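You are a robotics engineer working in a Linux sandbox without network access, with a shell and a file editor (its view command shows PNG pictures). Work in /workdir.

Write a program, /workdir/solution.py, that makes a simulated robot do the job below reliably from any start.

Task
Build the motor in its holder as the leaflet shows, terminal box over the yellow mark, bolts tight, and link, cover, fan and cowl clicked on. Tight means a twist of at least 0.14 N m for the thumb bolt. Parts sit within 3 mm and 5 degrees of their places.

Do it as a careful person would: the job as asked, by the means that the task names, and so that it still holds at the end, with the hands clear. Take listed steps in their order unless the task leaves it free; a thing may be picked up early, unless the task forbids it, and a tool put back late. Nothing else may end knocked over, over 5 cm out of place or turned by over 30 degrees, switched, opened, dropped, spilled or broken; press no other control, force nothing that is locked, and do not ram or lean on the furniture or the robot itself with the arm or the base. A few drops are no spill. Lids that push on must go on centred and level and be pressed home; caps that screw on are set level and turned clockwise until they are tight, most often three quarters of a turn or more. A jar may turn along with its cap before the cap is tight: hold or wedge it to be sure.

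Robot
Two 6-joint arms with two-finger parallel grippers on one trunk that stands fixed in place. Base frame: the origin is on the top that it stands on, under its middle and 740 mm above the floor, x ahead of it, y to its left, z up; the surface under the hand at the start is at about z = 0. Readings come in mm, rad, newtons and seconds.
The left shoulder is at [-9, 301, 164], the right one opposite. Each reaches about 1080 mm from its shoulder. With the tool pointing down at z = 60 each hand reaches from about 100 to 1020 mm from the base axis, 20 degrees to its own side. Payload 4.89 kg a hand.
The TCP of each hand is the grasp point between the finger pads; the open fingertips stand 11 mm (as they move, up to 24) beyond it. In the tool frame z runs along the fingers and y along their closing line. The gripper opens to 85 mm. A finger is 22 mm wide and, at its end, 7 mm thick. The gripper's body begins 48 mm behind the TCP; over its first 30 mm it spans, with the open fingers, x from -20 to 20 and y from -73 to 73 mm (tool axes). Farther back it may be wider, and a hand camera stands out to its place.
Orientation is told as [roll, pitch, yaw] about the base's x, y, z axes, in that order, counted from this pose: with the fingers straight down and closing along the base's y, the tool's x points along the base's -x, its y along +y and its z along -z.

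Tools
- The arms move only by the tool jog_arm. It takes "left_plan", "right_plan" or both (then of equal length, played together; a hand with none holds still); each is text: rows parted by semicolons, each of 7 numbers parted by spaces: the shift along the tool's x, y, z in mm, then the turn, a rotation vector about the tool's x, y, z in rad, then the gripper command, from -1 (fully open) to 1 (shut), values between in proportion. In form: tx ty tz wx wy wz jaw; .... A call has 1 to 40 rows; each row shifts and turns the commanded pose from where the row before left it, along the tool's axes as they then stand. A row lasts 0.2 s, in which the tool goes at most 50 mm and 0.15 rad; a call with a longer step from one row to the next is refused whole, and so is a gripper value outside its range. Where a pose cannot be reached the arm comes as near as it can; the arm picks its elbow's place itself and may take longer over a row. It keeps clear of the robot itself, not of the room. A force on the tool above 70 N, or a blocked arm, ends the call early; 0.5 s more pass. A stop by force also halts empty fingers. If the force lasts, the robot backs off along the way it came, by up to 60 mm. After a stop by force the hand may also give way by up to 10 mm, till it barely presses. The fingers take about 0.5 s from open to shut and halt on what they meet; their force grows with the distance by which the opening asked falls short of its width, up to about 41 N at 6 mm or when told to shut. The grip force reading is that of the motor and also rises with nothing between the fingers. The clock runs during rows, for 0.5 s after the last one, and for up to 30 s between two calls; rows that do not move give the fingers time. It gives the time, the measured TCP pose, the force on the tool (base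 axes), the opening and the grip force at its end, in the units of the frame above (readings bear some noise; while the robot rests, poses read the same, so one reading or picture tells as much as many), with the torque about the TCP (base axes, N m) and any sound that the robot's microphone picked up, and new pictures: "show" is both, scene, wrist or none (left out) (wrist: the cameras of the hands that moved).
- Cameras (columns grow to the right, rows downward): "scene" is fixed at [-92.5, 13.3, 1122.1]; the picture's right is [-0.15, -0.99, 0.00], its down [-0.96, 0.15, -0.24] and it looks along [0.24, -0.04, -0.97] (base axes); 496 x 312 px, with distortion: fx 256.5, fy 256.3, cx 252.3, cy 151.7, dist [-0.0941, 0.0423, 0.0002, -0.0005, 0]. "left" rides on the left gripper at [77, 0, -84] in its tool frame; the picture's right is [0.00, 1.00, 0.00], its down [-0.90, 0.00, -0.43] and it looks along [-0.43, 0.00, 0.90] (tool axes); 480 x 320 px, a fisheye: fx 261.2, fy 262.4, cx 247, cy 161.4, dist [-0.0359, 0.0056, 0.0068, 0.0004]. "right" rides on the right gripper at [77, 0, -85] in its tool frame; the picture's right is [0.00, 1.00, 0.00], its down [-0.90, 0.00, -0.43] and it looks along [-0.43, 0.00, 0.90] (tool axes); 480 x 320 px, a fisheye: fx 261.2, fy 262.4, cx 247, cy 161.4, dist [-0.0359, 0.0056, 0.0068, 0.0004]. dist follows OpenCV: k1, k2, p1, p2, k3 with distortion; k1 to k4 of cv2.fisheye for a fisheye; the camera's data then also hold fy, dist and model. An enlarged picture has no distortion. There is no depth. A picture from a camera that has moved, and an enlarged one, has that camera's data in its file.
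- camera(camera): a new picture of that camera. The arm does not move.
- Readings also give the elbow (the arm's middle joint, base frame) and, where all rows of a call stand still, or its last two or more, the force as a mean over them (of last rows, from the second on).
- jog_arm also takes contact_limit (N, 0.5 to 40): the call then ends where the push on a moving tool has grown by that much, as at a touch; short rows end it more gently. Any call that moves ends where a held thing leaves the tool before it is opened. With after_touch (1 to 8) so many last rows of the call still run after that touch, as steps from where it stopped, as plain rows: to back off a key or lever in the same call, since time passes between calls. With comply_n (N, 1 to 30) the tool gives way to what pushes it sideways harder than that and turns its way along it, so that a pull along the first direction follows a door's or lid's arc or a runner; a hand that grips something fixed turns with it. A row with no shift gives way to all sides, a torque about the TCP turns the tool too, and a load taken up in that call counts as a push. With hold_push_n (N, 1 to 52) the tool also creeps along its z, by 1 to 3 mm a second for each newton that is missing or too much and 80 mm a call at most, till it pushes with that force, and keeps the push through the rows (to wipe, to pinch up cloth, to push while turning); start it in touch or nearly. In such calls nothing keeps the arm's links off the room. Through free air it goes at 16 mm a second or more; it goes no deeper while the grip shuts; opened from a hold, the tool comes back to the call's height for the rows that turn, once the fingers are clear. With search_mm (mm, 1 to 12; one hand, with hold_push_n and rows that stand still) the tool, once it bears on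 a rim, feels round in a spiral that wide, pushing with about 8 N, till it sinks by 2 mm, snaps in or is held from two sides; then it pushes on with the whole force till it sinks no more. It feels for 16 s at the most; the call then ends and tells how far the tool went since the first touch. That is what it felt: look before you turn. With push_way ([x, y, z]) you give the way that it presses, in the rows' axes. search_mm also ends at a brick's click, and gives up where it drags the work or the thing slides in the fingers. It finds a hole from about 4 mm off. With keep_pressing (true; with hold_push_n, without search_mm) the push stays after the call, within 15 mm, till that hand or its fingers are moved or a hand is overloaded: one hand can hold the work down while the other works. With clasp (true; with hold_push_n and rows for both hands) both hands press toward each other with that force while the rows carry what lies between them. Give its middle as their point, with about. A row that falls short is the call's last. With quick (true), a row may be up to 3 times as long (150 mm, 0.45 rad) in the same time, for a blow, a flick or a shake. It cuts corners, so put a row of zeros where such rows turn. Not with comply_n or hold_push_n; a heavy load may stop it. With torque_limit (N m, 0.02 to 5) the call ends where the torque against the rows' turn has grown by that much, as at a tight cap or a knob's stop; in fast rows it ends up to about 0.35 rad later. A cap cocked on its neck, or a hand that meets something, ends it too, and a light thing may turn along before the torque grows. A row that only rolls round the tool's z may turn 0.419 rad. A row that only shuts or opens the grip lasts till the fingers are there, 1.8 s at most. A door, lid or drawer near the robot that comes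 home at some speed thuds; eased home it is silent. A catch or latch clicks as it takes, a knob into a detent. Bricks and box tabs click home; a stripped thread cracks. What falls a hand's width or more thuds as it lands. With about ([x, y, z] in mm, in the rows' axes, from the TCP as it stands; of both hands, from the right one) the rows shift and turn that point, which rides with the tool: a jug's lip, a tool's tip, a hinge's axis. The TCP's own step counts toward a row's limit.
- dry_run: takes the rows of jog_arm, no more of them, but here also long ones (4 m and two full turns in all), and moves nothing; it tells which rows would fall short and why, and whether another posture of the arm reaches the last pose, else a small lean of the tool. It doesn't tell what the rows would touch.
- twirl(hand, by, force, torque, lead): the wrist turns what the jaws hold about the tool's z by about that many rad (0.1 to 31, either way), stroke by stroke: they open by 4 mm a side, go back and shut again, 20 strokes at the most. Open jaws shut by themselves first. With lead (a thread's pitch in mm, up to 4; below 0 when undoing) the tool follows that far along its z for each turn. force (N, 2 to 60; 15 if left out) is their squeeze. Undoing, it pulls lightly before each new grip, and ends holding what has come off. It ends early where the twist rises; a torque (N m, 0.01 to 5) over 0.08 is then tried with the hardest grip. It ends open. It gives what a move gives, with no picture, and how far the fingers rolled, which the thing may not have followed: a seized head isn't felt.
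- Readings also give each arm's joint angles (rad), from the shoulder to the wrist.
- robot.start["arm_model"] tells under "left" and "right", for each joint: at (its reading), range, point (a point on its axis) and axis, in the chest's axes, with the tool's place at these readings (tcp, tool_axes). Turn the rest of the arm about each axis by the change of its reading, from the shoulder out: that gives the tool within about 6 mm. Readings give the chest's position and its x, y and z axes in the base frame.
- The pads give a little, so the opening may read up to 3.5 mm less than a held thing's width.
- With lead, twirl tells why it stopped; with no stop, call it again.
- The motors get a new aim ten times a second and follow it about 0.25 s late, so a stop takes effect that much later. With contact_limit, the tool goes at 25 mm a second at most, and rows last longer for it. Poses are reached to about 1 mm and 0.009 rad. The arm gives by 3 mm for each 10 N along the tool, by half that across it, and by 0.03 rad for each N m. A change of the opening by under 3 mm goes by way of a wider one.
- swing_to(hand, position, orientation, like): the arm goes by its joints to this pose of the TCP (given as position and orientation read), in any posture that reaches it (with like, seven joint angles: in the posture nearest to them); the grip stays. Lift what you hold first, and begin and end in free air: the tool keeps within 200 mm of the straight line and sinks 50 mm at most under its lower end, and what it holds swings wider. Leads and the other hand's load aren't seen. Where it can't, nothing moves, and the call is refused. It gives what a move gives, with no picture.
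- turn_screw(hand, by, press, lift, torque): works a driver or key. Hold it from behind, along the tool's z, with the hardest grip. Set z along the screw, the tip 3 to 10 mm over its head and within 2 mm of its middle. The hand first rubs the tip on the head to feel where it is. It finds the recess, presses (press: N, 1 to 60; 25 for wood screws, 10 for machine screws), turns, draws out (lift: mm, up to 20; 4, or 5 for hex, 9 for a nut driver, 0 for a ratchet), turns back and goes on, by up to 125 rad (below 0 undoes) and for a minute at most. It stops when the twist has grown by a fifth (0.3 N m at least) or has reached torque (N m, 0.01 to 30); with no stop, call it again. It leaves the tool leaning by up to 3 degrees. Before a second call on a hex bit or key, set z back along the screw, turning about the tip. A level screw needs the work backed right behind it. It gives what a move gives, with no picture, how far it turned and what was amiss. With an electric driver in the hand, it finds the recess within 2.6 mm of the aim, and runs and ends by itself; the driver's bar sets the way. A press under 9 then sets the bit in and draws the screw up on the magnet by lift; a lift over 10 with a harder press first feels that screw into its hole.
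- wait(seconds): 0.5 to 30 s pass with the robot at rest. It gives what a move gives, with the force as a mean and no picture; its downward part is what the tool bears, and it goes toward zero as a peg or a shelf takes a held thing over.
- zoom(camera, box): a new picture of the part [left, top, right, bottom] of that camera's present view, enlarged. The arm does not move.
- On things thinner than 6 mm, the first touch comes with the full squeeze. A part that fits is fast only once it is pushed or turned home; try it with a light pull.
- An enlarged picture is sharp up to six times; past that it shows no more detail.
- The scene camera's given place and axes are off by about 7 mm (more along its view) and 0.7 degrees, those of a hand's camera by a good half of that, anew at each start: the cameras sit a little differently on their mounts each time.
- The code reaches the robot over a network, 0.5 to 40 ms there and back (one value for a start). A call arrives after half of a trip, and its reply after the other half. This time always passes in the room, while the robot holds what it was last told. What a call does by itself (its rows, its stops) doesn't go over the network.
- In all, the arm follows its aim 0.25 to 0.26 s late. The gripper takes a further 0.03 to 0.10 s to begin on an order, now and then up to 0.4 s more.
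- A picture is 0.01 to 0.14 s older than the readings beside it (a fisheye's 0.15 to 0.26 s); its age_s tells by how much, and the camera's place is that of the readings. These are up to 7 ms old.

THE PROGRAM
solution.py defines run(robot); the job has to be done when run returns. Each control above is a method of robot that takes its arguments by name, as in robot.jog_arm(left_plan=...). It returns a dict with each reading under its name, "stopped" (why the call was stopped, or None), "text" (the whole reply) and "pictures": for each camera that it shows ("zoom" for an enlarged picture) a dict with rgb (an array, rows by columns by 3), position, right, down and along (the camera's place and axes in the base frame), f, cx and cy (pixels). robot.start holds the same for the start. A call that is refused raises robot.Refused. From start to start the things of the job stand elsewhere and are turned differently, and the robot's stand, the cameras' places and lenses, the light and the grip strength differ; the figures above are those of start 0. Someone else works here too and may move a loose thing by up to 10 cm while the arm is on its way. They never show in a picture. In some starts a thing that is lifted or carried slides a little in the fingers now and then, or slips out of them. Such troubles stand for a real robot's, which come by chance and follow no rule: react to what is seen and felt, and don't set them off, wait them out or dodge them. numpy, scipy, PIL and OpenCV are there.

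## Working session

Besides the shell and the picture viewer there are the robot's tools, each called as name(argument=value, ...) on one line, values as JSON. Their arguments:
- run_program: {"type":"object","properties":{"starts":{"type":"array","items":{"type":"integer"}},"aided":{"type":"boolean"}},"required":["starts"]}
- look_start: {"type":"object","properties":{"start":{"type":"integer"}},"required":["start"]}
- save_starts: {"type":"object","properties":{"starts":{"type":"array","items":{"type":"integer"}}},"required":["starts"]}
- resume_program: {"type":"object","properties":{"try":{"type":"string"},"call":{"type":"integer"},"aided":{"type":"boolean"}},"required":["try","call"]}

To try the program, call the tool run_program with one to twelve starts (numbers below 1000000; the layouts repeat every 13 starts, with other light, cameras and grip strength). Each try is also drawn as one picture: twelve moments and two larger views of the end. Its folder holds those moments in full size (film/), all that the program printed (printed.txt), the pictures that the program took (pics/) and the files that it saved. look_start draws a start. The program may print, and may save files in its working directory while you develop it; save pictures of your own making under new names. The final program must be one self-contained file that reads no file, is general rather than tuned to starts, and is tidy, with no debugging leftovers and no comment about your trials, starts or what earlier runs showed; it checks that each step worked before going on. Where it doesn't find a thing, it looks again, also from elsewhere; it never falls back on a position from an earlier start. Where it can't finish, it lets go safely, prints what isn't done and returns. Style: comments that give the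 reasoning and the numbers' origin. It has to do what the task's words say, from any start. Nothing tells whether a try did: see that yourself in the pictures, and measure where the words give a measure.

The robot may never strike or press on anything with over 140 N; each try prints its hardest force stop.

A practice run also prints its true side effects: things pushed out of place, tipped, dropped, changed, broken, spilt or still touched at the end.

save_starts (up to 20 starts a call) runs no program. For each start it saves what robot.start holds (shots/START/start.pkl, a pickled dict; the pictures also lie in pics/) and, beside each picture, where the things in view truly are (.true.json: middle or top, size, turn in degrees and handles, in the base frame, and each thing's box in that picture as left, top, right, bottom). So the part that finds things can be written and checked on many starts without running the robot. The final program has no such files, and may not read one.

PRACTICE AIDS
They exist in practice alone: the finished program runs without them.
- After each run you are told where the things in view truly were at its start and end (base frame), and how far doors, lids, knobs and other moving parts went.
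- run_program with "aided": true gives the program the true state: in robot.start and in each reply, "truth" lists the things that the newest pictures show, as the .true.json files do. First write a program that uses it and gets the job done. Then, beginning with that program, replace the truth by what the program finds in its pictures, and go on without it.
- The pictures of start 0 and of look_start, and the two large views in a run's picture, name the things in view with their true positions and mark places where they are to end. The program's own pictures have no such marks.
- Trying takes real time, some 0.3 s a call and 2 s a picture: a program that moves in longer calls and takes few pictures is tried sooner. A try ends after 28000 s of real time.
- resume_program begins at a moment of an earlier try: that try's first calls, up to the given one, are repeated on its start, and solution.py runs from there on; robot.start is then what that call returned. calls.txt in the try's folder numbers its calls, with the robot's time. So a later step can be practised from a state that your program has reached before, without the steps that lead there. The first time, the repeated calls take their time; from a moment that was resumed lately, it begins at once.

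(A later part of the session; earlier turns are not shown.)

```bash
cd /workdir && ls -la . src dev tools runs && cat src/a_head.py src/b_motion.py
```

```text
.:
total 76
drwxr-xr-x 10 agent agent  4096 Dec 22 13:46 .
drwxr-xr-x 22 root  root   4096 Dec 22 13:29 ..
drwxr-xr-x  2 agent agent  4096 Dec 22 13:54 dev
drwxr-xr-x  2 agent agent  4096 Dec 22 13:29 pics
drwxr-xr-x 11 agent agent  4096 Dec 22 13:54 runs
drwxr-xr-x 15 agent agent  4096 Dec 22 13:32 shots
-rw-r--r--  1 agent agent 33775 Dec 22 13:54 solution.py
drwxr-xr-x  2 agent agent  4096 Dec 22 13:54 src
drwxr-xr-x  3 agent agent  4096 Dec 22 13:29 start0
drwxr-xr-x  2 agent agent  4096 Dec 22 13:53 tmp
drwxr-xr-x  2 agent agent  4096 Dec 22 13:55 tools

dev:
total 56
drwxr-xr-x  2 agent agent 4096 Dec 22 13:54 .
drwxr-xr-x 10 agent agent 4096 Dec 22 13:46 ..
-rw-r--r--  1 agent agent 1795 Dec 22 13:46 dbg.py
-rw-r--r--  1 agent agent  808 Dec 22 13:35 e1.py
-rw-r--r--  1 agent agent  851 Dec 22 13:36 e2.py
-rw-r--r--  1 agent agent 1261 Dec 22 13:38 e3.py
-rw-r--r--  1 agent agent  969 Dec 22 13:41 e4.py
-rw-r--r--  1 agent agent 1166 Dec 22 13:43 e5.py
-rw-r--r--  1 agent agent 2709 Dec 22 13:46 e6.py
-rw-r--r--  1 agent agent 4462 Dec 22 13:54 e7.py
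-rw-r--r--  1 agent agent  596 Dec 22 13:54 e7a.py
-rw-r--r--  1 agent agent 3417 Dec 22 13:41 lib0.py
-rw-r--r--  1 agent agent   99 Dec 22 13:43 quiet.py

runs:
total 44
drwxr-xr-x 11 agent agent 4096 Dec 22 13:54 .
drwxr-xr-x 10 agent agent 4096 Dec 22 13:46 ..
drwxr-xr-x  3 agent agent 4096 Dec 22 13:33 002_start1
drwxr-xr-x  4 agent agent 4096 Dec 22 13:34 003_start1
drwxr-xr-x  4 agent agent 4096 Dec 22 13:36 004_start1
drwxr-xr-x  4 agent agent 4096 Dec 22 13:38 005_start1
drwxr-xr-x  4 agent agent 4096 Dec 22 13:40 006_start1
drwxr-xr-x  4 agent agent 4096 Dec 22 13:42 007_start1
drwxr-xr-x  4 agent agent 4096 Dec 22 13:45 008_start1
drwxr-xr-x  4 agent agent 4096 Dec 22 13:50 009_start1
drwxr-xr-x  4 agent agent 4096 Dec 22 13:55 010_start1

src:
total 40
drwxr-xr-x  2 agent agent  4096 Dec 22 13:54 .
drwxr-xr-x 10 agent agent  4096 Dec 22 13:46 ..
-rw-r--r--  1 agent agent  1558 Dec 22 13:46 a_head.py
-rw-r--r--  1 agent agent  7960 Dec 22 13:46 b_motion.py
-rw-r--r--  1 agent agent 11396 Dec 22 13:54 c_vision.py
-rw-r--r--  1 agent agent  6008 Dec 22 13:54 d_parts.py

tools:
total 28
drwxr-xr-x  2 agent agent 4096 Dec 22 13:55 .
drwxr-xr-x 10 agent agent 4096 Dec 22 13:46 ..
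-rw-r--r--  1 agent agent 2814 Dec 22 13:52 common.py
-rw-r--r--  1 agent agent 5339 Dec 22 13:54 geo.py
-rw-r--r--  1 agent agent  640 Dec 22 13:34 mont.py
-rwxr-xr-x  1 agent agent  332 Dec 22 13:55 o.sh
import itertools
import re

import cv2
import numpy as np
from scipy.spatial.transform import Rotation

# ---------------------------------------------------------------------------
# Poses: 4 x 4 matrices in the base frame, mm and rad
# ---------------------------------------------------------------------------

DOWN = np.diag([-1.0, 1.0, -1.0, 1.0])      # the tool's axes at orientation [0, 0, 0]
DEG = np.pi / 180


def pose(x=0.0, y=0.0, z=0.0, yaw=0.0, pitch=0.0, roll=0.0):
    T = np.eye(4)
    T[:3, :3] = Rotation.from_euler('xyz', [roll, pitch, yaw]).as_matrix()
    T[:3, 3] = x, y, z
    return T


def nudge(v):
    """The pose that shifts by v[:3] and turns by the rotation vector v[3:]."""
    T = np.eye(4)
    T[:3, :3] = Rotation.from_rotvec(v[3:]).as_matrix()
    T[:3, 3] = v[:3]
    return T


def inv(T):
    return np.linalg.inv(T)


def apply(T, points):
    return np.asarray(points, float) @ T[:3, :3].T + T[:3, 3]


def as_vector(T):
    return np.r_[T[:3, 3], Rotation.from_matrix(T[:3, :3]).as_rotvec()]


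def wrap(angle, period=2 * np.pi):
    return (angle + period / 2) % period - period / 2


def yaw_of(T):
    return np.arctan2(T[1, 0], T[0, 0])


def tilt_of(T):
    return np.arccos(np.clip(T[2, 2], -1, 1))


def raised(T, dz):
    return pose(z=dz) @ T


def at_height(T, z):
    return raised(T, z - T[2, 3])


def norm(v):
    return np.linalg.norm(v, axis=-1)


def unit(v):
    return v / (norm(v)[..., None] + 1e-12)


class Trouble(Exception):
    """A step did not work out; the caller may try it again."""


# ---------------------------------------------------------------------------
# The arms: kinematics, clearance and moves
# ---------------------------------------------------------------------------

# Link lengths, read from robot.start["arm_model"].
SHOULDER_Z, UPPER_ARM, FOREARM, WRIST, HAND = 164.0, 425.0, 392.0, 100.0, 242.0
SHOULDER_SIDE, HAND_SIDE = 138.0, 134.0      # offsets from the plane of the forearm
# The camera mast between the arms as balls (x, y, z, radius), probed with dry_run.
MAST = np.array([[0, 0, 10, 56], [0, 0, 40, 56], [0, 0, 95, 46], [-40, 0, 110, 40]]
                + [[-25 - 0.11 * h, 0, 130 + h, 24] for h in range(0, 600, 25)], float)


def tip_reach(opening):
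    """How far the fingertips stand beyond the TCP: they swing on 57 mm links."""
    return np.sqrt(57.0 ** 2 - (opening / 2 - 5.4) ** 2) - 32.6


def hand_balls(opening):
    """The hand and its camera as balls (x, y, z, radius) in the tool frame."""
    half, tip = opening / 2, tip_reach(opening)
    balls = [[0, 0, -80, 36], [0, 0, -115, 42], [0, 0, -160, 42], [0, 0, -205, 42],
             [0, 0, -255, 46], [80, 0, -98, 24], [50, 0, -115, 22]]
    for s in (-1, 1):
        balls += [[x, s * (half + 4), tip - z, 5] for x in (-7, 0, 7) for z in (5, 15)]
        balls += [[0, s * (half + 8), tip - 32, 12], [0, s * (half + 14), tip - 52, 17],
                  [0, s * (42 + half / 4), -62, 21]]
    return np.array(balls, float)


def gap(balls, others):
    """The least distance between two sets of balls."""
    if len(balls) == 0 or len(others) == 0:
        return np.inf
    apart = norm(balls[:, None, :3] - others[None, :, :3])
    return (apart - balls[:, None, 3] - others[None, :, 3]).min()


def moved_balls(T, balls):
    return np.c_[apply(T, balls[:, :3]), balls[:, 3]]


def ball_chain(a, b, radius, count):
    return np.c_[np.linspace(a, b, count), np.full(count, radius)]


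class Arm:
    """One arm. It keeps track of the commanded pose, from which jog_arm's rows count."""

    def __init__(self, robot, side, readings):
        self.robot, self.side, self.readings = robot, side, readings
        self.sign = 1 if side == 'left' else -1
        self.base = np.array([60.0, 420.0 * self.sign, SHOULDER_Z])
        self.aim = self.measured()
        self.jaw = -1.0
        self.other = None
        self.load = np.zeros((0, 4))        # what the hand carries, as balls in the tool frame

    # Readings

    def read(self, name):
        return np.array(self.readings[self.side + '_' + name], float)

    def measured(self):
        roll, pitch, yaw = self.read('orientation')
        return pose(*self.read('position'), yaw, pitch, roll) @ DOWN

    def width(self):
        return float(self.read('grip_width'))

    def call(self, tool, **arguments):
        reply = getattr(self.robot, tool)(**arguments)
        self.readings.update(reply)
        return reply

    # Geometry

    def posture(self, T):
        """Heading, last joint's angle and the joints' places for a tool pose (elbow up)."""
        along = T[:3, 2]
        knuckle = T[:3, 3] - HAND * along
        dx, dy = (knuckle - self.base)[:2]
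        reach = np.hypot(dx, dy)
        if reach < HAND_SIDE + 10:
            return None
        heading = np.arctan2(dy, dx) + self.sign * np.arcsin(HAND_SIDE / reach)
        out = np.array([np.cos(heading), np.sin(heading), 0])
        side = self.sign * np.array([out[1], -out[0], 0])
        link = unit(self.sign * np.cross(side, along))
        wrist = knuckle - WRIST * link - HAND_SIDE * side
        r, z = (wrist - self.base) @ out, wrist[2] - SHOULDER_Z
        span = np.hypot(r, z)
        if not 100 < span < UPPER_ARM + FOREARM - 15:
            return None
        lift = np.arctan2(z, r) + np.arccos(
            (UPPER_ARM ** 2 + span ** 2 - FOREARM ** 2) / (2 * UPPER_ARM * span))
        elbow = self.base + UPPER_ARM * (np.cos(lift) * out + [0, 0, np.sin(lift)])
        twist = np.arctan2(np.cross(link, T[:3, 0]) @ along, -link @ T[:3, 0])
        shoulder = self.base + SHOULDER_SIDE * side
        upper = np.r_[ball_chain(self.base * [1, 1, 0.1], self.base, 72, 5),
                      ball_chain(self.base, shoulder + 15 * side, 66, 5),
                      ball_chain(shoulder, elbow + SHOULDER_SIDE * side, 50, 14)]
        lower = np.r_[ball_chain(elbow + SHOULDER_SIDE * side, elbow, 66, 4),
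                      ball_chain(elbow, wrist, 42, 12),
                      ball_chain(wrist, knuckle - WRIST * link, 47, 5)]
        return dict(heading=heading, twist=twist, span=span, upper=upper, lower=lower)

    def balls(self):
        p = self.posture(self.aim)
        return np.r_[p['upper'], p['lower'], moved_balls(self.aim, hand_balls(85))]

    def clearance(self, T, opening, around):
        """Room (mm) that the arm has at a tool pose, from itself and from the balls around."""
        p = self.posture(T)
        if p is None or abs(p['twist']) > 170 * DEG or abs(p['heading']) > 165 * DEG:
            return -100.0
        hand = moved_balls(T, np.r_[hand_balls(opening), self.load])
        # dry_run stops the wrist 153 mm from the middle of the shoulder.
        return min(p['span'] - 153, gap(hand, p['upper']), gap(np.r_[hand, p['lower']], around))

    def coordinates(self, T):
        """x, y, z, yaw, pitch, roll, with the yaw counted as the last joint has to go."""
        roll, pitch, yaw = Rotation.from_matrix((T @ DOWN)[:3, :3]).as_euler('xyz')
        p = self.posture(T)
        middle = p['heading'] + p['twist'] if p else 0.0
        return np.r_[T[:3, 3], middle + wrap(yaw - middle), pitch, roll]

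    def between(self, A, B, step=40.0, turn=0.14):
        """The poses of the rows that lead from A to B in a straight line."""
        a, b = self.coordinates(A), self.coordinates(B)
        n = int(np.ceil(max(norm((b - a)[:3]) / step, np.abs(b - a)[3:].sum() / turn, 1)))
        return [pose(*(a + (b - a) * i / n)) @ DOWN for i in range(1, n + 1)]

    # Moves

    def plan_text(self, poses):
        rows = [np.r_[as_vector(inv(a) @ b), self.jaw] for a, b in zip([self.aim] + poses, poses)]
        return {self.side + '_plan': ';'.join(' '.join('%.5f' % v for v in r) for r in rows)}

    def follow(self, poses, **options):
        """Jog through the poses; after a stop the commanded pose is where the tool got to."""
        for i in range(0, len(poses), 40):
            rows = poses[i:i + 40]
            reply = self.call('jog_arm', **self.plan_text(rows), **options)
            self.aim = self.measured() if reply['stopped'] else rows[-1]
            if reply['stopped']:
                break
        return reply

    def move(self, *targets, step=40.0):
        """Go through free air in straight lines."""
        poses = [self.aim]
        for T in targets:
            poses += self.between(poses[-1], T, step)
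        reply = self.follow(poses[1:] + poses[-1:])
        if reply['stopped'] or norm((self.measured() - self.aim)[:3, 3]) > 6:
            self.aim = self.measured()
            raise Trouble('the %s arm did not get there: %s' % (self.side, reply['stopped']))

    def set_opening(self, opening):
        self.jaw = float(np.clip(1 - opening / 42.5, -1, 1))
        return self.follow([self.aim])

    def polar(self, heading, reach, z):
        """Tool down, last joint in its middle; the heading counts outward from straight ahead."""
        h = self.sign * heading
        return pose(*self.base[:2], z, h) @ pose(reach, -self.sign * HAND_SIDE) @ DOWN

    def swing(self, heading, reach, z):
        """Go round the arm's own base to a polar pose."""
        now = self.posture(self.aim)
        out = np.sqrt(norm((self.aim[:3, 3] - self.base)[:2]) ** 2 - HAND_SIDE ** 2)
        a = np.array([self.sign * now['heading'], out, self.aim[2, 3], now['twist']])
        way = np.linspace(a, [heading, reach, z, 0], 5)[1:]
        self.move(*[self.polar(*w[:3]) @ pose(yaw=-w[3]) for w in way], step=48)
```

```bash
cd /workdir && cat src/c_vision.py src/d_parts.py
```

```text
# ---------------------------------------------------------------------------
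# Pictures, and fitting the edges of a known shape to them
# ---------------------------------------------------------------------------

# The hand camera in the tool frame as its data give it; the true mount is calibrated.
MOUNT = np.array([[0, -0.90278, -0.43010, 77.0], [1, 0, 0, 0],
                  [0, -0.43010, 0.90278, -84.6], [0, 0, 0, 1]])


class View:
    """A picture of a hand camera. Its camera data tell the tool's pose ten times finer
    than the pose readings do."""

    def __init__(self, picture, mount=MOUNT, opening=85.0):
        self.picture, self.mount, self.opening = picture, mount, opening
        self.image = cv2.GaussianBlur(np.asarray(picture['rgb'], np.float32), (0, 0), 0.8)
        given = np.eye(4)
        given[:3] = np.transpose([picture[k] for k in ('right', 'down', 'along', 'position')])
        self.tool = nudge(as_vector(given @ inv(MOUNT)))

    @property
    def camera(self):
        return self.tool @ self.mount

    def pixels(self, points):
        """Where points, given in the camera's frame, lie in the picture."""
        p = self.picture
        if p.get('model') == 'fisheye':
            r = norm(points[..., :2]) + 1e-9
            angle = np.arctan2(r, points[..., 2])
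            scale = angle * np.polyval(np.r_[p['dist'][::-1], 1], angle ** 2) / r
        else:
            scale = 1 / np.maximum(points[..., 2], 1.0)
        return points[..., :2] * scale[..., None] * [p['f'], p.get('fy', p['f'])] + [p['cx'], p['cy']]

    def project(self, points):
        return self.pixels(apply(inv(self.camera), points))

    def inside(self, uv, margin=2):
        rows, columns = self.image.shape[:2]
        return np.all((uv > margin) & (uv < [columns - 1 - margin, rows - 1 - margin]), axis=-1)

    def colours(self, uv):
        """Bilinear samples of the picture."""
        rows, columns = self.image.shape[:2]
        uv = np.clip(uv, 0, [columns - 1.001, rows - 1.001])
        i, j = uv[..., 1].astype(int), uv[..., 0].astype(int)
        a, b = (uv[..., 1] - i)[..., None], (uv[..., 0] - j)[..., None]
        im = self.image
        return ((1 - a) * ((1 - b) * im[i, j] + b * im[i, j + 1])
                + a * ((1 - b) * im[i + 1, j] + b * im[i + 1, j + 1]))

    def unhidden(self, points):
        """Which points, given in the base frame, the hand itself does not hide."""
        half, tip = self.opening / 2, tip_reach(self.opening)
        hand = [box(0, 0, 42, 80, -90, -46)]
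        for s in (-1, 1):
            hand += [box(0, s * (half + 3.5), 24, 9, tip - 40, tip + 1),
                     box(0, s * (half + 9), 20, 14, tip - 45, tip - 14),
                     box(0, s * (half + 12), 38, 46, tip - 80, tip - 37)]
        return ~hidden(hand, apply(inv(self.tool), points), self.mount[:3, 3])


def box(x, y, length, width, z0, z1):
    return 'box', np.array([x - length / 2, y - width / 2, z0]), np.array([x + length / 2, y + width / 2, z1])


def drum(x, y, radius, z0, z1):
    return ('drum',) + box(x, y, 2 * radius, 2 * radius, z0, z1)[1:]


def hidden(solids, points, eye):
    """Which points have one of the solids between them and the eye."""
    ray = unit(eye - points) + 1e-9
    covered = np.zeros(points.shape[:-1], bool)
    for kind, low, high in solids:
        low, high = low + 0.15, high - 0.15      # a solid does not hide its own edges
        t0, t1 = (low - points) / ray, (high - points) / ray
        enter, leave = np.minimum(t0, t1).max(-1), np.maximum(t0, t1).min(-1)
        if kind == 'drum':
            offset = points[..., :2] - (low + high)[:2] / 2
            a = (ray[..., :2] ** 2).sum(-1)
            middle = -(offset * ray[..., :2]).sum(-1) / a
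            chord = middle ** 2 - ((offset ** 2).sum(-1) - ((high[0] - low[0]) / 2) ** 2) / a
            half = np.sqrt(np.maximum(chord, 0))
            enter, leave = np.maximum(enter, middle - half), np.minimum(leave, middle + half)
        covered |= leave > np.maximum(enter, 0)
    return covered


def arc(radius, z, x=0.0, y=0.0, start=0.0, end=360.0, count=48):
    """Edge samples (point, tangent) along a level circle."""
    a = np.radians(start + (end - start) * (np.arange(count) + 0.5) / count)
    c, s = np.cos(a), np.sin(a)
    return np.c_[x + radius * c, y + radius * s, z + 0 * a, -s, c, 0 * a]


def line(a, b, count=8):
    a, b = np.array(a, float), np.array(b, float)
    return np.c_[a + np.linspace(0.12, 0.88, count)[:, None] * (b - a), np.tile(unit(b - a), (count, 1))]


def outline(corners, z, count=8):
    return np.vstack([line((*a, z), (*b, z), count) for a, b in zip(corners, corners[1:] + corners[:1])])


def rectangle(x, y, length, width, z, count=8):
    signs = (-1, -1), (1, -1), (1, 1), (-1, 1)
    return outline([(x + i * length / 2, y + j * width / 2) for i, j in signs], z, count)


class Shape:
    """A thing's sharp edges, its round flanks (drums) and the solids that hide them."""

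    def __init__(self, edges, solids, flanks=()):
        self.edges, self.solids, self.flanks = np.vstack(edges), list(solids), list(flanks)

    def samples(self, eye):
        found = [self.edges]
        for _, low, high in self.flanks:
            middle, radius = (low + high)[:2] / 2, (high[0] - low[0]) / 2
            to_eye = eye[:2] - middle
            spread = np.arccos(min(radius / (norm(to_eye) + 1e-9), 1.0))
            for a in np.arctan2(to_eye[1], to_eye[0]) + np.array([-spread, spread]):
                at = middle + radius * np.array([np.cos(a), np.sin(a)])
                found.append(line((*at, low[2]), (*at, high[2]), 10))
        return np.vstack(found)

    def drawn(self, view, T, others=None):
        """Pixels and normals of the edge samples with the thing at T, and which of them show
        (worked out only if the other things, pairs of shape and pose, are given)."""
        to_camera = inv(view.camera) @ T
        eye = inv(to_camera)[:3, 3]
        s = self.samples(eye)
        uv = view.pixels(apply(to_camera, s[:, :3]))
        if others is None:
            return uv, None, None
        tangent = unit(view.pixels(apply(to_camera, s[:, :3] + 0.1 * s[:, 3:])) - uv)
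        points = apply(T, s[:, :3])
        shows = view.inside(uv) & ~hidden(self.solids, s[:, :3], eye) & view.unhidden(points)
        for shape, at in others:
            shows &= ~hidden(shape.solids, apply(inv(at), points), apply(inv(at), view.camera[:3, 3]))
        return uv, tangent[:, ::-1] * [1, -1], shows


def edge_profiles(view, uv, normal, reach):
    """Edge strength along each normal, every half pixel. The root evens out dark and bright."""
    steps = np.arange(-np.ceil(reach) - 1.5, np.ceil(reach) + 1.75, 0.5)
    grid = uv[:, None] + steps[:, None] * normal[:, None]
    along = normal[:, None, ::-1] * [1, -1]
    tone = 16 * np.sqrt(sum(view.colours(grid + k * along) for k in (-1.5, 0, 1.5)) / 3 + 4)
    return steps[1:-1], norm(tone[:, 2:] - tone[:, :-2])


def nearest_edges(view, uv, normal, reach):
    """For each sample the offset (pixels) of the likeliest edge within reach, and its weight."""
    steps, g = edge_profiles(view, uv, normal, reach)
    before, at, after, steps = g[:, :-2], g[:, 1:-1], g[:, 2:], steps[1:-1]
    weight = at ** 2 / (at ** 2 + 4.0 ** 2)      # the grain of a plain surface gives about 1
    merit = ((at >= before) & (at > after)) * np.sqrt(at) * weight * np.exp(-(steps / reach) ** 2)
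    best = np.arange(len(uv)), merit.argmax(1)
    curve = np.minimum(before[best] - 2 * at[best] + after[best], -1e-6)
    offset = steps[best[1]] + np.clip(0.25 * (before[best] - after[best]) / curve, -0.5, 0.5)
    return offset, weight[best] * (merit[best] > 0)


def fit_edges(views, draw, spread, reaches, start=None):
    """Gauss-Newton on parameters x, with a prior of this spread about zero, so that the edges
    of draw(x, view, full) meet those of the pictures. Gives x and the share of edges met."""
    spread = np.array(spread, float)
    x = np.zeros(len(spread)) if start is None else np.array(start, float)
    for reach in reaches:
        matches = []
        for view in views:
            uv, normal, shows = draw(x, view, True)
            offset, weight = nearest_edges(view, uv[shows], normal[shows], reach)
            slopes = [((draw(x + step, view, False)[0] - uv) * normal).sum(1)[shows] / 1e-3
                      for step in np.diag(spread) * 1e-3]
            matches.append(np.c_[offset, weight, np.transpose(slopes)])
        matches = np.vstack(matches)
        offset, weight, J = matches[:, 0], matches[:, 1], matches[:, 2:]
        change = np.zeros(len(x))
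        for scale in (reach, reach / 2, reach / 4, reach / 4):
            w = weight / (1 + ((offset - J @ change) / scale) ** 2) ** 2
            change = np.linalg.solve((J.T * w) @ J + np.eye(len(x)), (J.T * w) @ offset - x / spread)
        x = x + change * spread
    met = weight * (np.abs(offset - J @ change) < 1.2)
    return x, met.sum() / max(len(met), 20)


def likely_shifts(view, uv, normal, reach):
    """Slide the drawn edges over the picture by up to reach pixels: the best (score, shift)s."""
    if not hasattr(view, 'tensor'):
        tone = cv2.GaussianBlur(16 * np.sqrt(view.image + 4), (0, 0), 1.0)
        gy, gx = np.gradient(tone, axis=(0, 1))
        view.tensor = np.dstack([(gx * gx).sum(2), 2 * (gx * gy).sum(2), (gy * gy).sum(2)])
    r = int(reach)
    tensor = np.pad(view.tensor, ((r, r), (r, r), (0, 0)))
    total = np.zeros((2 * r + 1, 2 * r + 1), np.float32)
    for (j, i), (nx, ny) in zip(np.round(uv).astype(int), normal):
        patch = tensor[i:i + 2 * r + 1, j:j + 2 * r + 1]
        across = patch @ np.float32([nx * nx, nx * ny, ny * ny])
        whole = patch[..., 0] + patch[..., 2]
        total += across / (across + 12 * (whole - across) + 9)    # strong, and the right way round
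    rows, columns = np.nonzero(total == cv2.dilate(total, np.ones((7, 7))))
    best = np.argsort(-total[rows, columns])[:2]
    return [(total[i, j] / max(len(uv), 20), np.array([j - r, i - r]))
            for i, j in zip(rows[best], columns[best])]


def locate(view, shape, guesses, reach, spread, others=()):
    """The pose that fits the picture best, within reach (mm) of one of the guesses, and the share
    of its edges met. spread: how far x, y, z and the turns about them may change, in base axes."""
    spread = np.maximum(spread, 1e-5)
    middle = shape.edges[:, :3].mean(0)

    def varied(T, x):
        pivot = pose(*apply(T, middle))
        return pivot @ nudge(x) @ inv(pivot) @ T

    starts = []
    for T in guesses:
        uv, normal, shows = shape.drawn(view, T, others)
        at = apply(T, middle)
        slopes = (view.project(at + np.eye(3)) - view.project(at)).T
        pixels = min(reach * norm(slopes).max() + 2, 100)
        for score, shift in likely_shifts(view, uv[shows], normal[shows], pixels):
            move = spread[:3] * (np.linalg.pinv(slopes * spread[:3]) @ shift)
            starts.append((score, pose(*move) @ T))
    fits = []
    for _, T in sorted(starts, key=lambda s: -s[0])[:4]:
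        def draw(x, v, full):
            return shape.drawn(v, varied(T, x), others if full else None)
        x, share = fit_edges([view], draw, spread, (8, 6, 4, 3, 2.5))
        fits.append((varied(T, x), share))
    return max(fits, key=lambda f: f[1])


# ---------------------------------------------------------------------------
# The kit. Sizes are measured in enlarged pictures. Each part's frame has its origin under its
# middle, z up, x along the ears and the terminal box (or the yellow mark) toward -y.
# ---------------------------------------------------------------------------

BOLT_X, SOCKET_Y = 40.0, -41.5


def eared_edges(z, hole):
    """The outline of a 56 mm disc with its two drilled ears."""
    edges = [arc(28, z, 0, 0, 20, 160, 20), arc(28, z, 0, 0, 200, 340, 20)]
    for s in (-1, 1):
        edges += [arc(8, z, s * BOLT_X, 0, -90 * s, 180 - 90 * s, 10), arc(hole, z, s * BOLT_X, count=12)]
        edges += [line((s * 28, y, z), (s * BOLT_X, y, z), 5) for y in (-8, 8)]
    return edges


def eared_solids(z):
    return [drum(0, 0, 28, 0, z), box(0, 0, 2 * BOLT_X, 16, 0, z),
            drum(-BOLT_X, 0, 8, 0, z), drum(BOLT_X, 0, 8, 0, z)]


def turned(edges, *drums):
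    """A round part from its edges and its steps (radius, z0, z1)."""
    solids = [drum(0, 0, *d) for d in drums]
    return Shape(edges, solids, solids)


def block_edges(length, width, z0, z1):
    corners = [(i * length / 2, j * width / 2) for i in (-1, 1) for j in (-1, 1)]
    return ([rectangle(0, 0, length, width, z, 10) for z in (z0, z1)]
            + [line((*c, z0), (*c, z1), 6) for c in corners])


PINS = [drum(i * 40.1, j * 12.6, 4, 7, 54) for i in (-1, 1) for j in (-1, 1)]
SHAPES = {
    'holder': Shape([rectangle(0, -49.1, 60.3, 18.25, 7.5, 16), rectangle(0, -4.15, 139.8, 108.6, 7.2),
                     arc(30.1, 37.4), arc(19.3, 36.4)], [drum(0, 0, 30.1, 0, 36.4)] + PINS, PINS),
    'drive shield': Shape(eared_edges(12.2, 3.1) + [arc(23.4, 16.1), arc(21.0, 16.1), arc(17.5, 18),
                                                    arc(14.2, 18), arc(5.75, 12.1, count=24)],
                          eared_solids(12.1)),
    'bearing': turned([arc(13, 7.7), arc(11.1, 8), arc(7.2, 8), arc(5.2, 7.7, count=24)], (13, 0, 7.7)),
    'stator': Shape(eared_edges(40, 3.6) + [arc(24.5, 40), rectangle(0, SOCKET_Y, 25, 19, 25),
                                            rectangle(0, -48.8, 10.1, 2.75, 25, 4)],
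                    eared_solids(40) + [box(0, SOCKET_Y, 25, 19, 10, 25)]),
    'link': Shape(block_edges(21.8, 15.9, 7, 19.6) + [rectangle(0, -6, 10.1, 3.8, 20.1)]
                  + [line((x, -8.1, 7), (x, -8.1, 20)) for x in (-5.05, 5.05)],
                  [box(0, 0, 21.8, 15.9, 7, 19.6)]),
    'cover': Shape(block_edges(29.9, 24, 0, 24.5), [box(0, 0, 29.9, 24, 0, 24.5)]),
    'rotor': turned([arc(4, 107, count=16), arc(5, 92.6, count=20), arc(15.85, 63.2)],
                    (3.95, 92.6, 107), (4.96, 63.2, 92.6), (15.85, 42, 63.2)),
    'sleeve': turned([arc(8, 10), arc(5.3, 9.9)], (8, 0, 10)),
    'rear shield': Shape(eared_edges(19, 3.6) + [arc(25.3, 25), arc(23, 25), arc(5.65, 19, count=24)],
                         eared_solids(19)),
    'bolt': turned([arc(9.85, 77), arc(9.85, 65.1)], (9.85, 65.1, 77), (2.8, 32, 65.1)),
    'fan': Shape([arc(7.5, 18), arc(4.25, 18, count=32), arc(21.5, 2)],
                 [drum(0, 0, 7.5, 0, 18), drum(0, 0, 21.5, 0, 2)], [drum(0, 0, 7.5, 10, 18)]),
    'cowl': turned([arc(27.95, 25), arc(9, 25, count=24), arc(21.65, 25)], (27.95, 0, 25)),
}


class Part:
    """One step of the leaflet.

    seat: the part's place in the holder's frame; entry: how far above it the fit begins;
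    width, tips: what the fingers hold, and their tips' height on the part;
    grips: the hand's turns on the part (degrees; none: any); period: the part's symmetry;
    push: the force (N) that seats it; click: it has to click home."""

    def __init__(self, name, kind, radius, height, seat, entry, width, tips, grips=(), period=0,
                 push=8, click=False):
        self.name, self.kind, self.shape = name, kind, SHAPES[kind]
        self.radius, self.height, self.seat, self.entry = radius, height, pose(*seat), entry
        self.width, self.tips, self.grips, self.period = width, tips, grips, period
        self.push, self.click = push, click
        self.place = None           # where it was last seen
        self.fitted = False

    def grip(self, turn, lean=0.0):
        """The tool's pose in the part's frame. It leans about the fingers' closing line."""
        tips = pose(0, 0, self.tips + 11 * abs(np.sin(lean)), turn, lean)
        return tips @ DOWN @ pose(z=-tip_reach(self.width))

    def balls(self):
        """The part as small balls in its own frame."""
        points = [self.shape.edges[::3, :3]]
        for _, low, high in self.shape.solids:
            middle = (low + high)[:2] / 2
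            points.append(np.linspace([*middle, 0], [*middle, high[2]], 6))
        points = np.vstack(points)
        if self.height < 50:
            points = np.r_[points, points[::2] * [1, 1, 0]]
        return np.c_[points, np.full(len(points), 1.0)]


def leaflet_steps():
    return [
        Part('drive shield', 'drive shield', 48, 18, (0, 0, 37.4), 19, 56, 2.5, (0, 180), 180),
        Part('first bearing', 'bearing', 13, 8, (0, 0, 49.5), 6, 26, 3),
        Part('stator', 'stator', 53, 40, (0, 0, 49.5), 7, 56, 27.5, (0, 180), 360),
        Part('link', 'link', 14, 20, (0, SOCKET_Y, 67.5), 7, 22, 9, (90, -90), 360, 20, True),
        Part('cover', 'cover', 20, 25, (0, SOCKET_Y, 67.5), 21, 30, 8, (90, -90), 180, 20, True),
        Part('rotor', 'rotor', 16, 108, (0, 0, 16), 48, 10, 75),
        Part('sleeve', 'sleeve', 8, 10, (0, 0, 79), 46, 16, 3),
        Part('second bearing', 'bearing', 13, 8, (0, 0, 89), 36, 26, 1.5),
        Part('rear shield', 'rear shield', 48, 25, (0, 0, 86), 39, 56, 7, (0, 180), 180),
        Part('first bolt', 'bolt', 10, 77, (-BOLT_X, 0, 40), 66, 20, 67),
        Part('second bolt', 'bolt', 10, 77, (BOLT_X, 0, 40), 66, 20, 67),
        Part('fan', 'fan', 22, 18, (0, 0, 108), 17, 15, 11, push=20, click=True),
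        Part('cowl', 'cowl', 28, 25, (0, 0, 105), 22, 56, 8, push=20, click=True),
    ]
```

```bash
cd /workdir && cat dev/e7.py dev/e7a.py dev/dbg.py tools/common.py tools/o.sh tools/mont.py
```

```text
FLAT=[3,3,0,0,0,.05]
class Job:
    def __init__(s,robot):
        s.robot=robot;s.rd=dict(robot.start)
        s.L=Arm(robot,'left',s.rd);s.Q=Arm(robot,'right',s.rd);s.L.other=s.Q;s.Q.other=s.L
        s.L.mount=s.Q.mount=MOUNT;s.parts=leaflet_steps();s.active=None
    def look(s,A,X,rad):
        Xc=apply(inv(A.measured()@A.mount),X);r=np.hypot(*Xc[:2])+1e-9
        u=[247,161]+259*np.arctan2(r,Xc[2])*Xc[:2]/r;h=max(36,261*rad/norm(Xc))
        b=np.clip(np.r_[u-h,u+h],0,[480,320]*2)
        v=View(s.robot.zoom(camera=A.side,box=[int(c) for c in b])['pictures']['zoom'],A.mount,A.width())
        v.tool[:3,3]=A.read('position');return v
    def take(s,A):
        if s.active is A:return
        B=A.other
        B.move(at_height(B.aim,max(400,B.aim[2,3])),step=48);B.swing(-50*DEG,250,620);B.swing(-100*DEG,200,620)
        if s.active is not None: A.swing(-50*DEG,250,620)
        else: A.move(at_height(A.aim,400))
        A.move(pose(220,60*A.sign,400,-A.sign*90*DEG)@DOWN,pose(220,0,200,-A.sign*90*DEG)@DOWN,step=48);s.active=A
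    def settle(s,A,T,tol=.45):
        for i in range(5):
            e=(T-A.measured())[:3,3]
            if norm(e[:2])<tol and abs(e[2])<.8:break
            G=pose(*e)@A.aim
            A.follow([raised(G,2),G,G])
    def pick(s,A,p,turn,lean=0):
        G=p.grip(turn*DEG,lean*DEG)
        base=lambda T:T if p.grips else pose(*T[:3,3])
        T=base(p.place)@G;top=p.place[2,3]+p.height
        A.jaw=-1
        A.move(at_height(A.aim,180),at_height(T,180),at_height(T,top+45))
        v=s.look(A,apply(p.place,[0,0,p.height*.8]),p.radius+14)
        P,q=locate(v,p.shape,[p.place],4,FLAT);print(p.name,'seen',as_vector(P),q,'moved',(P-p.place)[:3,3])
        p.place=P;T=base(P)@G
        A.jaw=1-(p.width+12)/42.5
        H=at_height(T,top+28);A.move(H);s.settle(A,H)
        A.move(pose(*(T-H)[:3,3])@A.aim,step=10)
        A.set_opening(p.width-9);A.follow([A.aim]*2)
        p.held=inv(A.measured())@base(P);p.held[1,3]=0
        A.move(raised(A.aim,40),step=10)
    def inhand(s,A,p):
        v=s.look(A,apply(A.measured()@p.held,[0,0,p.height*.75]),max(p.radius,p.height*.3)+8)
        P,q=locate(v,p.shape,[v.tool@p.held],3,[2,2,2,.03,.03,.03 if p.grips else 0])
        h=inv(v.tool)@P;print(p.name,'in hand',q,'shift',(h-p.held)[:3,3],'rot',as_vector(h@inv(p.held))[3:]/DEG);return h
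    def hover(s,A,p,turn,use=True):
        S=s.holder@p.seat@pose(yaw=turn*DEG)
        T=raised(S,p.entry+12)@inv(p.held);z=max(T[2,3],150+p.tips)
        A.move(at_height(A.aim,z),at_height(T,z),T)
        h=s.inhand(A,p)
        if use: p.held=h
        T=raised(S,p.entry+4)@inv(p.held)
        A.move(T);s.settle(A,T);p.S=S
    def left(s,A,p):
        e=(A.measured()@p.held-p.S)[:3,3];print(p.name,'off seat',e);return e[2]
    def down(s,A,d,step=1.2,**k):
        n=int(np.ceil(abs(d)/step));return A.follow([raised(A.aim,-d*(i+1)/n) for i in range(n)],**k)
    def release(s,A,p,m=10):
        A.set_opening(p.width+m);A.move(at_height(A.aim,max(p.S[2,3]+p.height+50,A.aim[2,3]+40,165 if s.parts[5].fitted else 0)),step=20);A.set_opening(85)
        v=s.look(A,apply(p.S,[0,0,p.height*.8]),max(p.radius+12,30))
        P,q=locate(v,p.shape,[raised(p.S,d) for d in (-3,0,3,6)],3,[2,2,2,.03,.03,.03 if p.grips else 0])
        print(p.name,'result',q,as_vector(inv(s.holder)@P)*[1,1,1,57.3,57.3,57.3]);p.place=P;p.fitted=True
        print('truth',[(t['name'],t['centre'],t['foot_top_z'],t['tilt']) for t in s.robot.truth if np.hypot(*(t['centre'][:2]-s.holder[:2,3]))<60 and p.kind.split()[-1] in t['name']])
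    def save(s,tag):
        _pickle.dump(dict(parts=[{k:v for k,v in p.__dict__.items() if k in('place','held','S','fitted')} for p in s.parts],holder=s.holder,arms=[(a.aim,a.jaw,a.mount) for a in (s.L,s.Q)],active=s.active.side),open(tag+'.pkl','wb'));print('SAVED',tag,s.robot.n)
    def load(s,f):
        d=_pickle.load(open(f,'rb'));s.holder=d['holder']
        for p,q in zip(s.parts,d['parts']):p.__dict__.update(q)
        for a,q in zip((s.L,s.Q),d['arms']):a.aim,a.jaw,a.mount=q
        s.active=s.L if d['active']=='left' else s.Q
def simple(J,A,p,pt,qt,use=True):
    J.take(A);J.pick(A,p,pt);J.hover(A,p,qt,use);J.save('h_'+p.name.replace(' ','_'))
    J.down(A,p.entry+9,contact_limit=6);e=J.left(A,p)
    if p.click:
        for i in range(4): J.down(A,2.5,1);J.left(A,p)
        A.follow([at_height(A.aim,A.measured()[2,3])])
    J.release(A,p);J.save('d_'+p.name.replace(' ','_'))
def run(robot):
    J=Job(robot);M=_pickle.load(open('/workdir/tmp/m2.pkl','rb'));J.L.mount=M['left'];J.Q.mount=M['right']
    J.holder=pose(198.25,20.1,0,-1.569)
    for p,a in zip(J.parts,[(9,135,0,-91),(272,340,13,0),(303.3,200.2,0,-80),(159,206,0,-79),(74,211,0,-99),(288,-152,4,0),(323,350,13,0),(221,331,13,0),(29,-140,0,-86),(305,-99,4,0),(271,-206,4,0),(99,-171,0,0),(183,-325,0,0)]): p.place=pose(*a[:3],a[3]*DEG)
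    P=J.parts;Q=J.Q
    simple(J,Q,P[0],180,0);simple(J,Q,P[1],90,90);simple(J,Q,P[2],180,0);simple(J,Q,P[3],90,0);simple(J,Q,P[4],-90,180)
    simple(J,Q,P[5],72,90,False)

# ---- development only ----
import sys as _sys, pickle as _pickle, time as _time
class _Rec:
    def __init__(s,robot):
        s._r=robot;s.start=robot.start;s.Refused=robot.Refused;s.n=0;s.f=open('log.pkl','wb');s.truth={}
        s._t(robot.start)
    def _t(s,r):
        if 'truth' in r: s.truth=r['truth']
    def __getattr__(s,name):
        def f(**k):
            r=getattr(s._r,name)(**k);s.n+=1;s._t(r)
            q=dict(r)
            if q.get('pictures'):
                q['pictures']={c:dict(p,rgb=cv2.imencode('.png',np.asarray(p['rgb'],np.uint8))[1]) for c,p in q['pictures'].items()}
            _pickle.dump((s.n,name,k,q),s.f);s.f.flush()
            side=k.get('hand') or ('left' if 'left_plan' in k else 'right')
            if side+'_position' in r:
                ex=' | '.join(l[:150] for l in r['text'].split('\n') if not l.startswith(('left_','right_','chest','clock','pictures','left joints','right joints','force stops')))
                print('   #%d %.0fs %s %s'%(s.n,r['clock'],name[:5],side[0]),r[side+'_position'],r[side+'_orientation'],'F',r.get(side+'_mean force',r[side+'_force']),'T',r[side+'_ft_torque'],'w',r[side+'_grip_width'],r[side+'_gripper_force'],{a:b for a,b in k.items() if 'plan' not in a} or '',ex)
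            else: print('   #%d %s'%(s.n,name),k if name!='dry_run' else r['text'][:150])
            return r
        return f
_run=run
def run(robot):
    real=_sys.stdout
    _sys.stdout=open("out.txt","w",buffering=1)
    np.set_printoptions(precision=2,suppress=True,linewidth=200)
    t=_time.time()
    try: _run(_Rec(robot))
    finally:
        print('real time %.0f cpu %.0f'%(_time.time()-t,_time.process_time()))
        _sys.stdout=real
        print(''.join([l for l in open('out.txt') if not l.startswith(' ')][-6:])[-700:])
import pickle,glob,sys,os,json
import numpy as np, cv2
np.set_printoptions(precision=3,suppress=True,linewidth=200)
for _f in sorted(glob.glob('/workdir/src/*.py')): exec(compile(open(_f).read(),_f,'exec'))
def load(run):
    d=glob.glob('/workdir/runs/%03d_*'%run)[0]
    f=open(d+'/log.pkl','rb');out={};w={'left':85,'right':85}
    while True:
        try:n,name,k,r=pickle.load(f)
        except Exception:break
        for s in w: w[s]=r.get(s+'_grip_width',w[s])
        r['name']=name;r['args']=k;r['w']=dict(w);out[n]=r
    return out
def pic(r):
    p=dict(list(r['pictures'].values())[0]);p['rgb']=cv2.imdecode(p['rgb'],1);return p
def vw(r,mounts=None):
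    s=r['args']['camera'];v=View(pic(r),mounts[s] if mounts else MOUNT,r['w'].get(s,85));v.side=s;return v
def overlay(v,items,sc=2,others=()):
    im=cv2.resize(np.clip(v.picture['rgb'][...,::-1]*1.4,0,255).astype(np.uint8),None,fx=sc,fy=sc,interpolation=cv2.INTER_CUBIC)
    for sh,T in items:
        uv,n,s=sh.drawn(v,T,others)
        for u in uv[s]: cv2.circle(im,tuple(np.round(((u+.5)*sc-.5)*16).astype(int)),int(12*sc),(255,0,255),-1,cv2.LINE_AA,4)
    return im
def mont(ims,cols,out='/workdir/tmp/a.png'):
    h=max(i.shape[0] for i in ims);w=max(i.shape[1] for i in ims)
    M=np.zeros(((len(ims)+cols-1)//cols*h,cols*w,3),np.uint8)
    for k,i in enumerate(ims): M[k//cols*h:k//cols*h+i.shape[0],k%cols*w:k%cols*w+i.shape[1]]=i
    cv2.imwrite(out,M)
def rect(v,T,xr,yr,s=5,grid=10):
    """picture on the plane z=0 of T, y up"""
    X,Y=np.meshgrid(np.arange(xr[0],xr[1],1/s),np.arange(yr[1],yr[0],-1/s))
    im=np.clip(v.colours(v.project(apply(T,np.dstack([X,Y,0*X]))))[...,::-1]*1.5,0,255).astype(np.uint8).copy()
    for x in range(int(np.ceil(xr[0]/grid))*grid,int(xr[1]),grid):
        for y in range(int(np.ceil(yr[0]/grid))*grid,int(yr[1])+1,grid):
            cv2.drawMarker(im,(int(round((x-xr[0])*s)),int(round((yr[1]-y)*s))),(0,255,255) if x*y else (0,0,255),0,5)
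        cv2.putText(im,str(x),(int((x-xr[0])*s)-8,10),0,.35,(255,255,255))
    for y in range(int(np.ceil(yr[0]/grid))*grid,int(yr[1]),grid): cv2.putText(im,str(y),(0,int((yr[1]-y)*s)+4),0,.35,(255,255,255))
    return im
def side(v,p,xr,zr,s=5,grid=10):
    d=np.array(p[:2])-v.camera[:2,3]
    return rect(v,pose(p[0],p[1],0,np.arctan2(d[1],d[0])-np.pi/2,0,np.pi/2),xr,zr,s,grid)
def back(v,uv,z):
    p=v.picture;d=np.c_[(np.atleast_2d(uv)-[p['cx'],p['cy']])/p['f'],np.ones(len(np.atleast_2d(uv)))]@v.camera[:3,:3].T
    return v.camera[:3,3]+d*((z-v.camera[2,3])/d[:,2])[:,None]
_load=load
def load(run):
    L=_load(run);last={}
    for n,r in L.items():
        if 'left_position' in r:last=r
        r['last']=last
    return L
_vw=vw
def vw(r,mounts=None):
    v=_vw(r,mounts)
    if r['last']: v.tool[:3,3]=r['last'][v.side+'_position']
    return v
#!/bin/bash
# usage: o.sh run  -> program lines and notable calls
f=$(ls -d /workdir/runs/$(printf %03d $1)_*)/out.txt
grep -E "^[^ ]|stopped|sound|heard|click|contact_limit|hold_push|twirl" $f | sed 's/the force on the tool changed by as much as was asked.*/TOUCH/; s/stopped in row/row/; s/jog_a //; s/, /,/g' | cut -c1-${2:-220}
import sys,cv2,numpy as np
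# usage: mont.py out cols scale files...
out,cols,sc=sys.argv[1],int(sys.argv[2]),float(sys.argv[3])
ims=[]
for f in sys.argv[4:]:
    im=cv2.imread(f)
    im=cv2.resize(im,None,fx=sc,fy=sc,interpolation=cv2.INTER_CUBIC if sc>=1 else cv2.INTER_AREA)
    cv2.putText(im,'/'.join(f.split('/')[-3::2]) if f.count('/')>=2 else f,(3,12),0,0.4,(0,255,255),1)
    ims.append(im)
h=max(i.shape[0] for i in ims);w=max(i.shape[1] for i in ims)
rows=(len(ims)+cols-1)//cols
M=np.zeros((rows*h,cols*w,3),np.uint8)
for k,i in enumerate(ims): M[k//cols*h:k//cols*h+i.shape[0],k%cols*w:k%cols*w+i.shape[1]]=i
cv2.imwrite(out,M)
```

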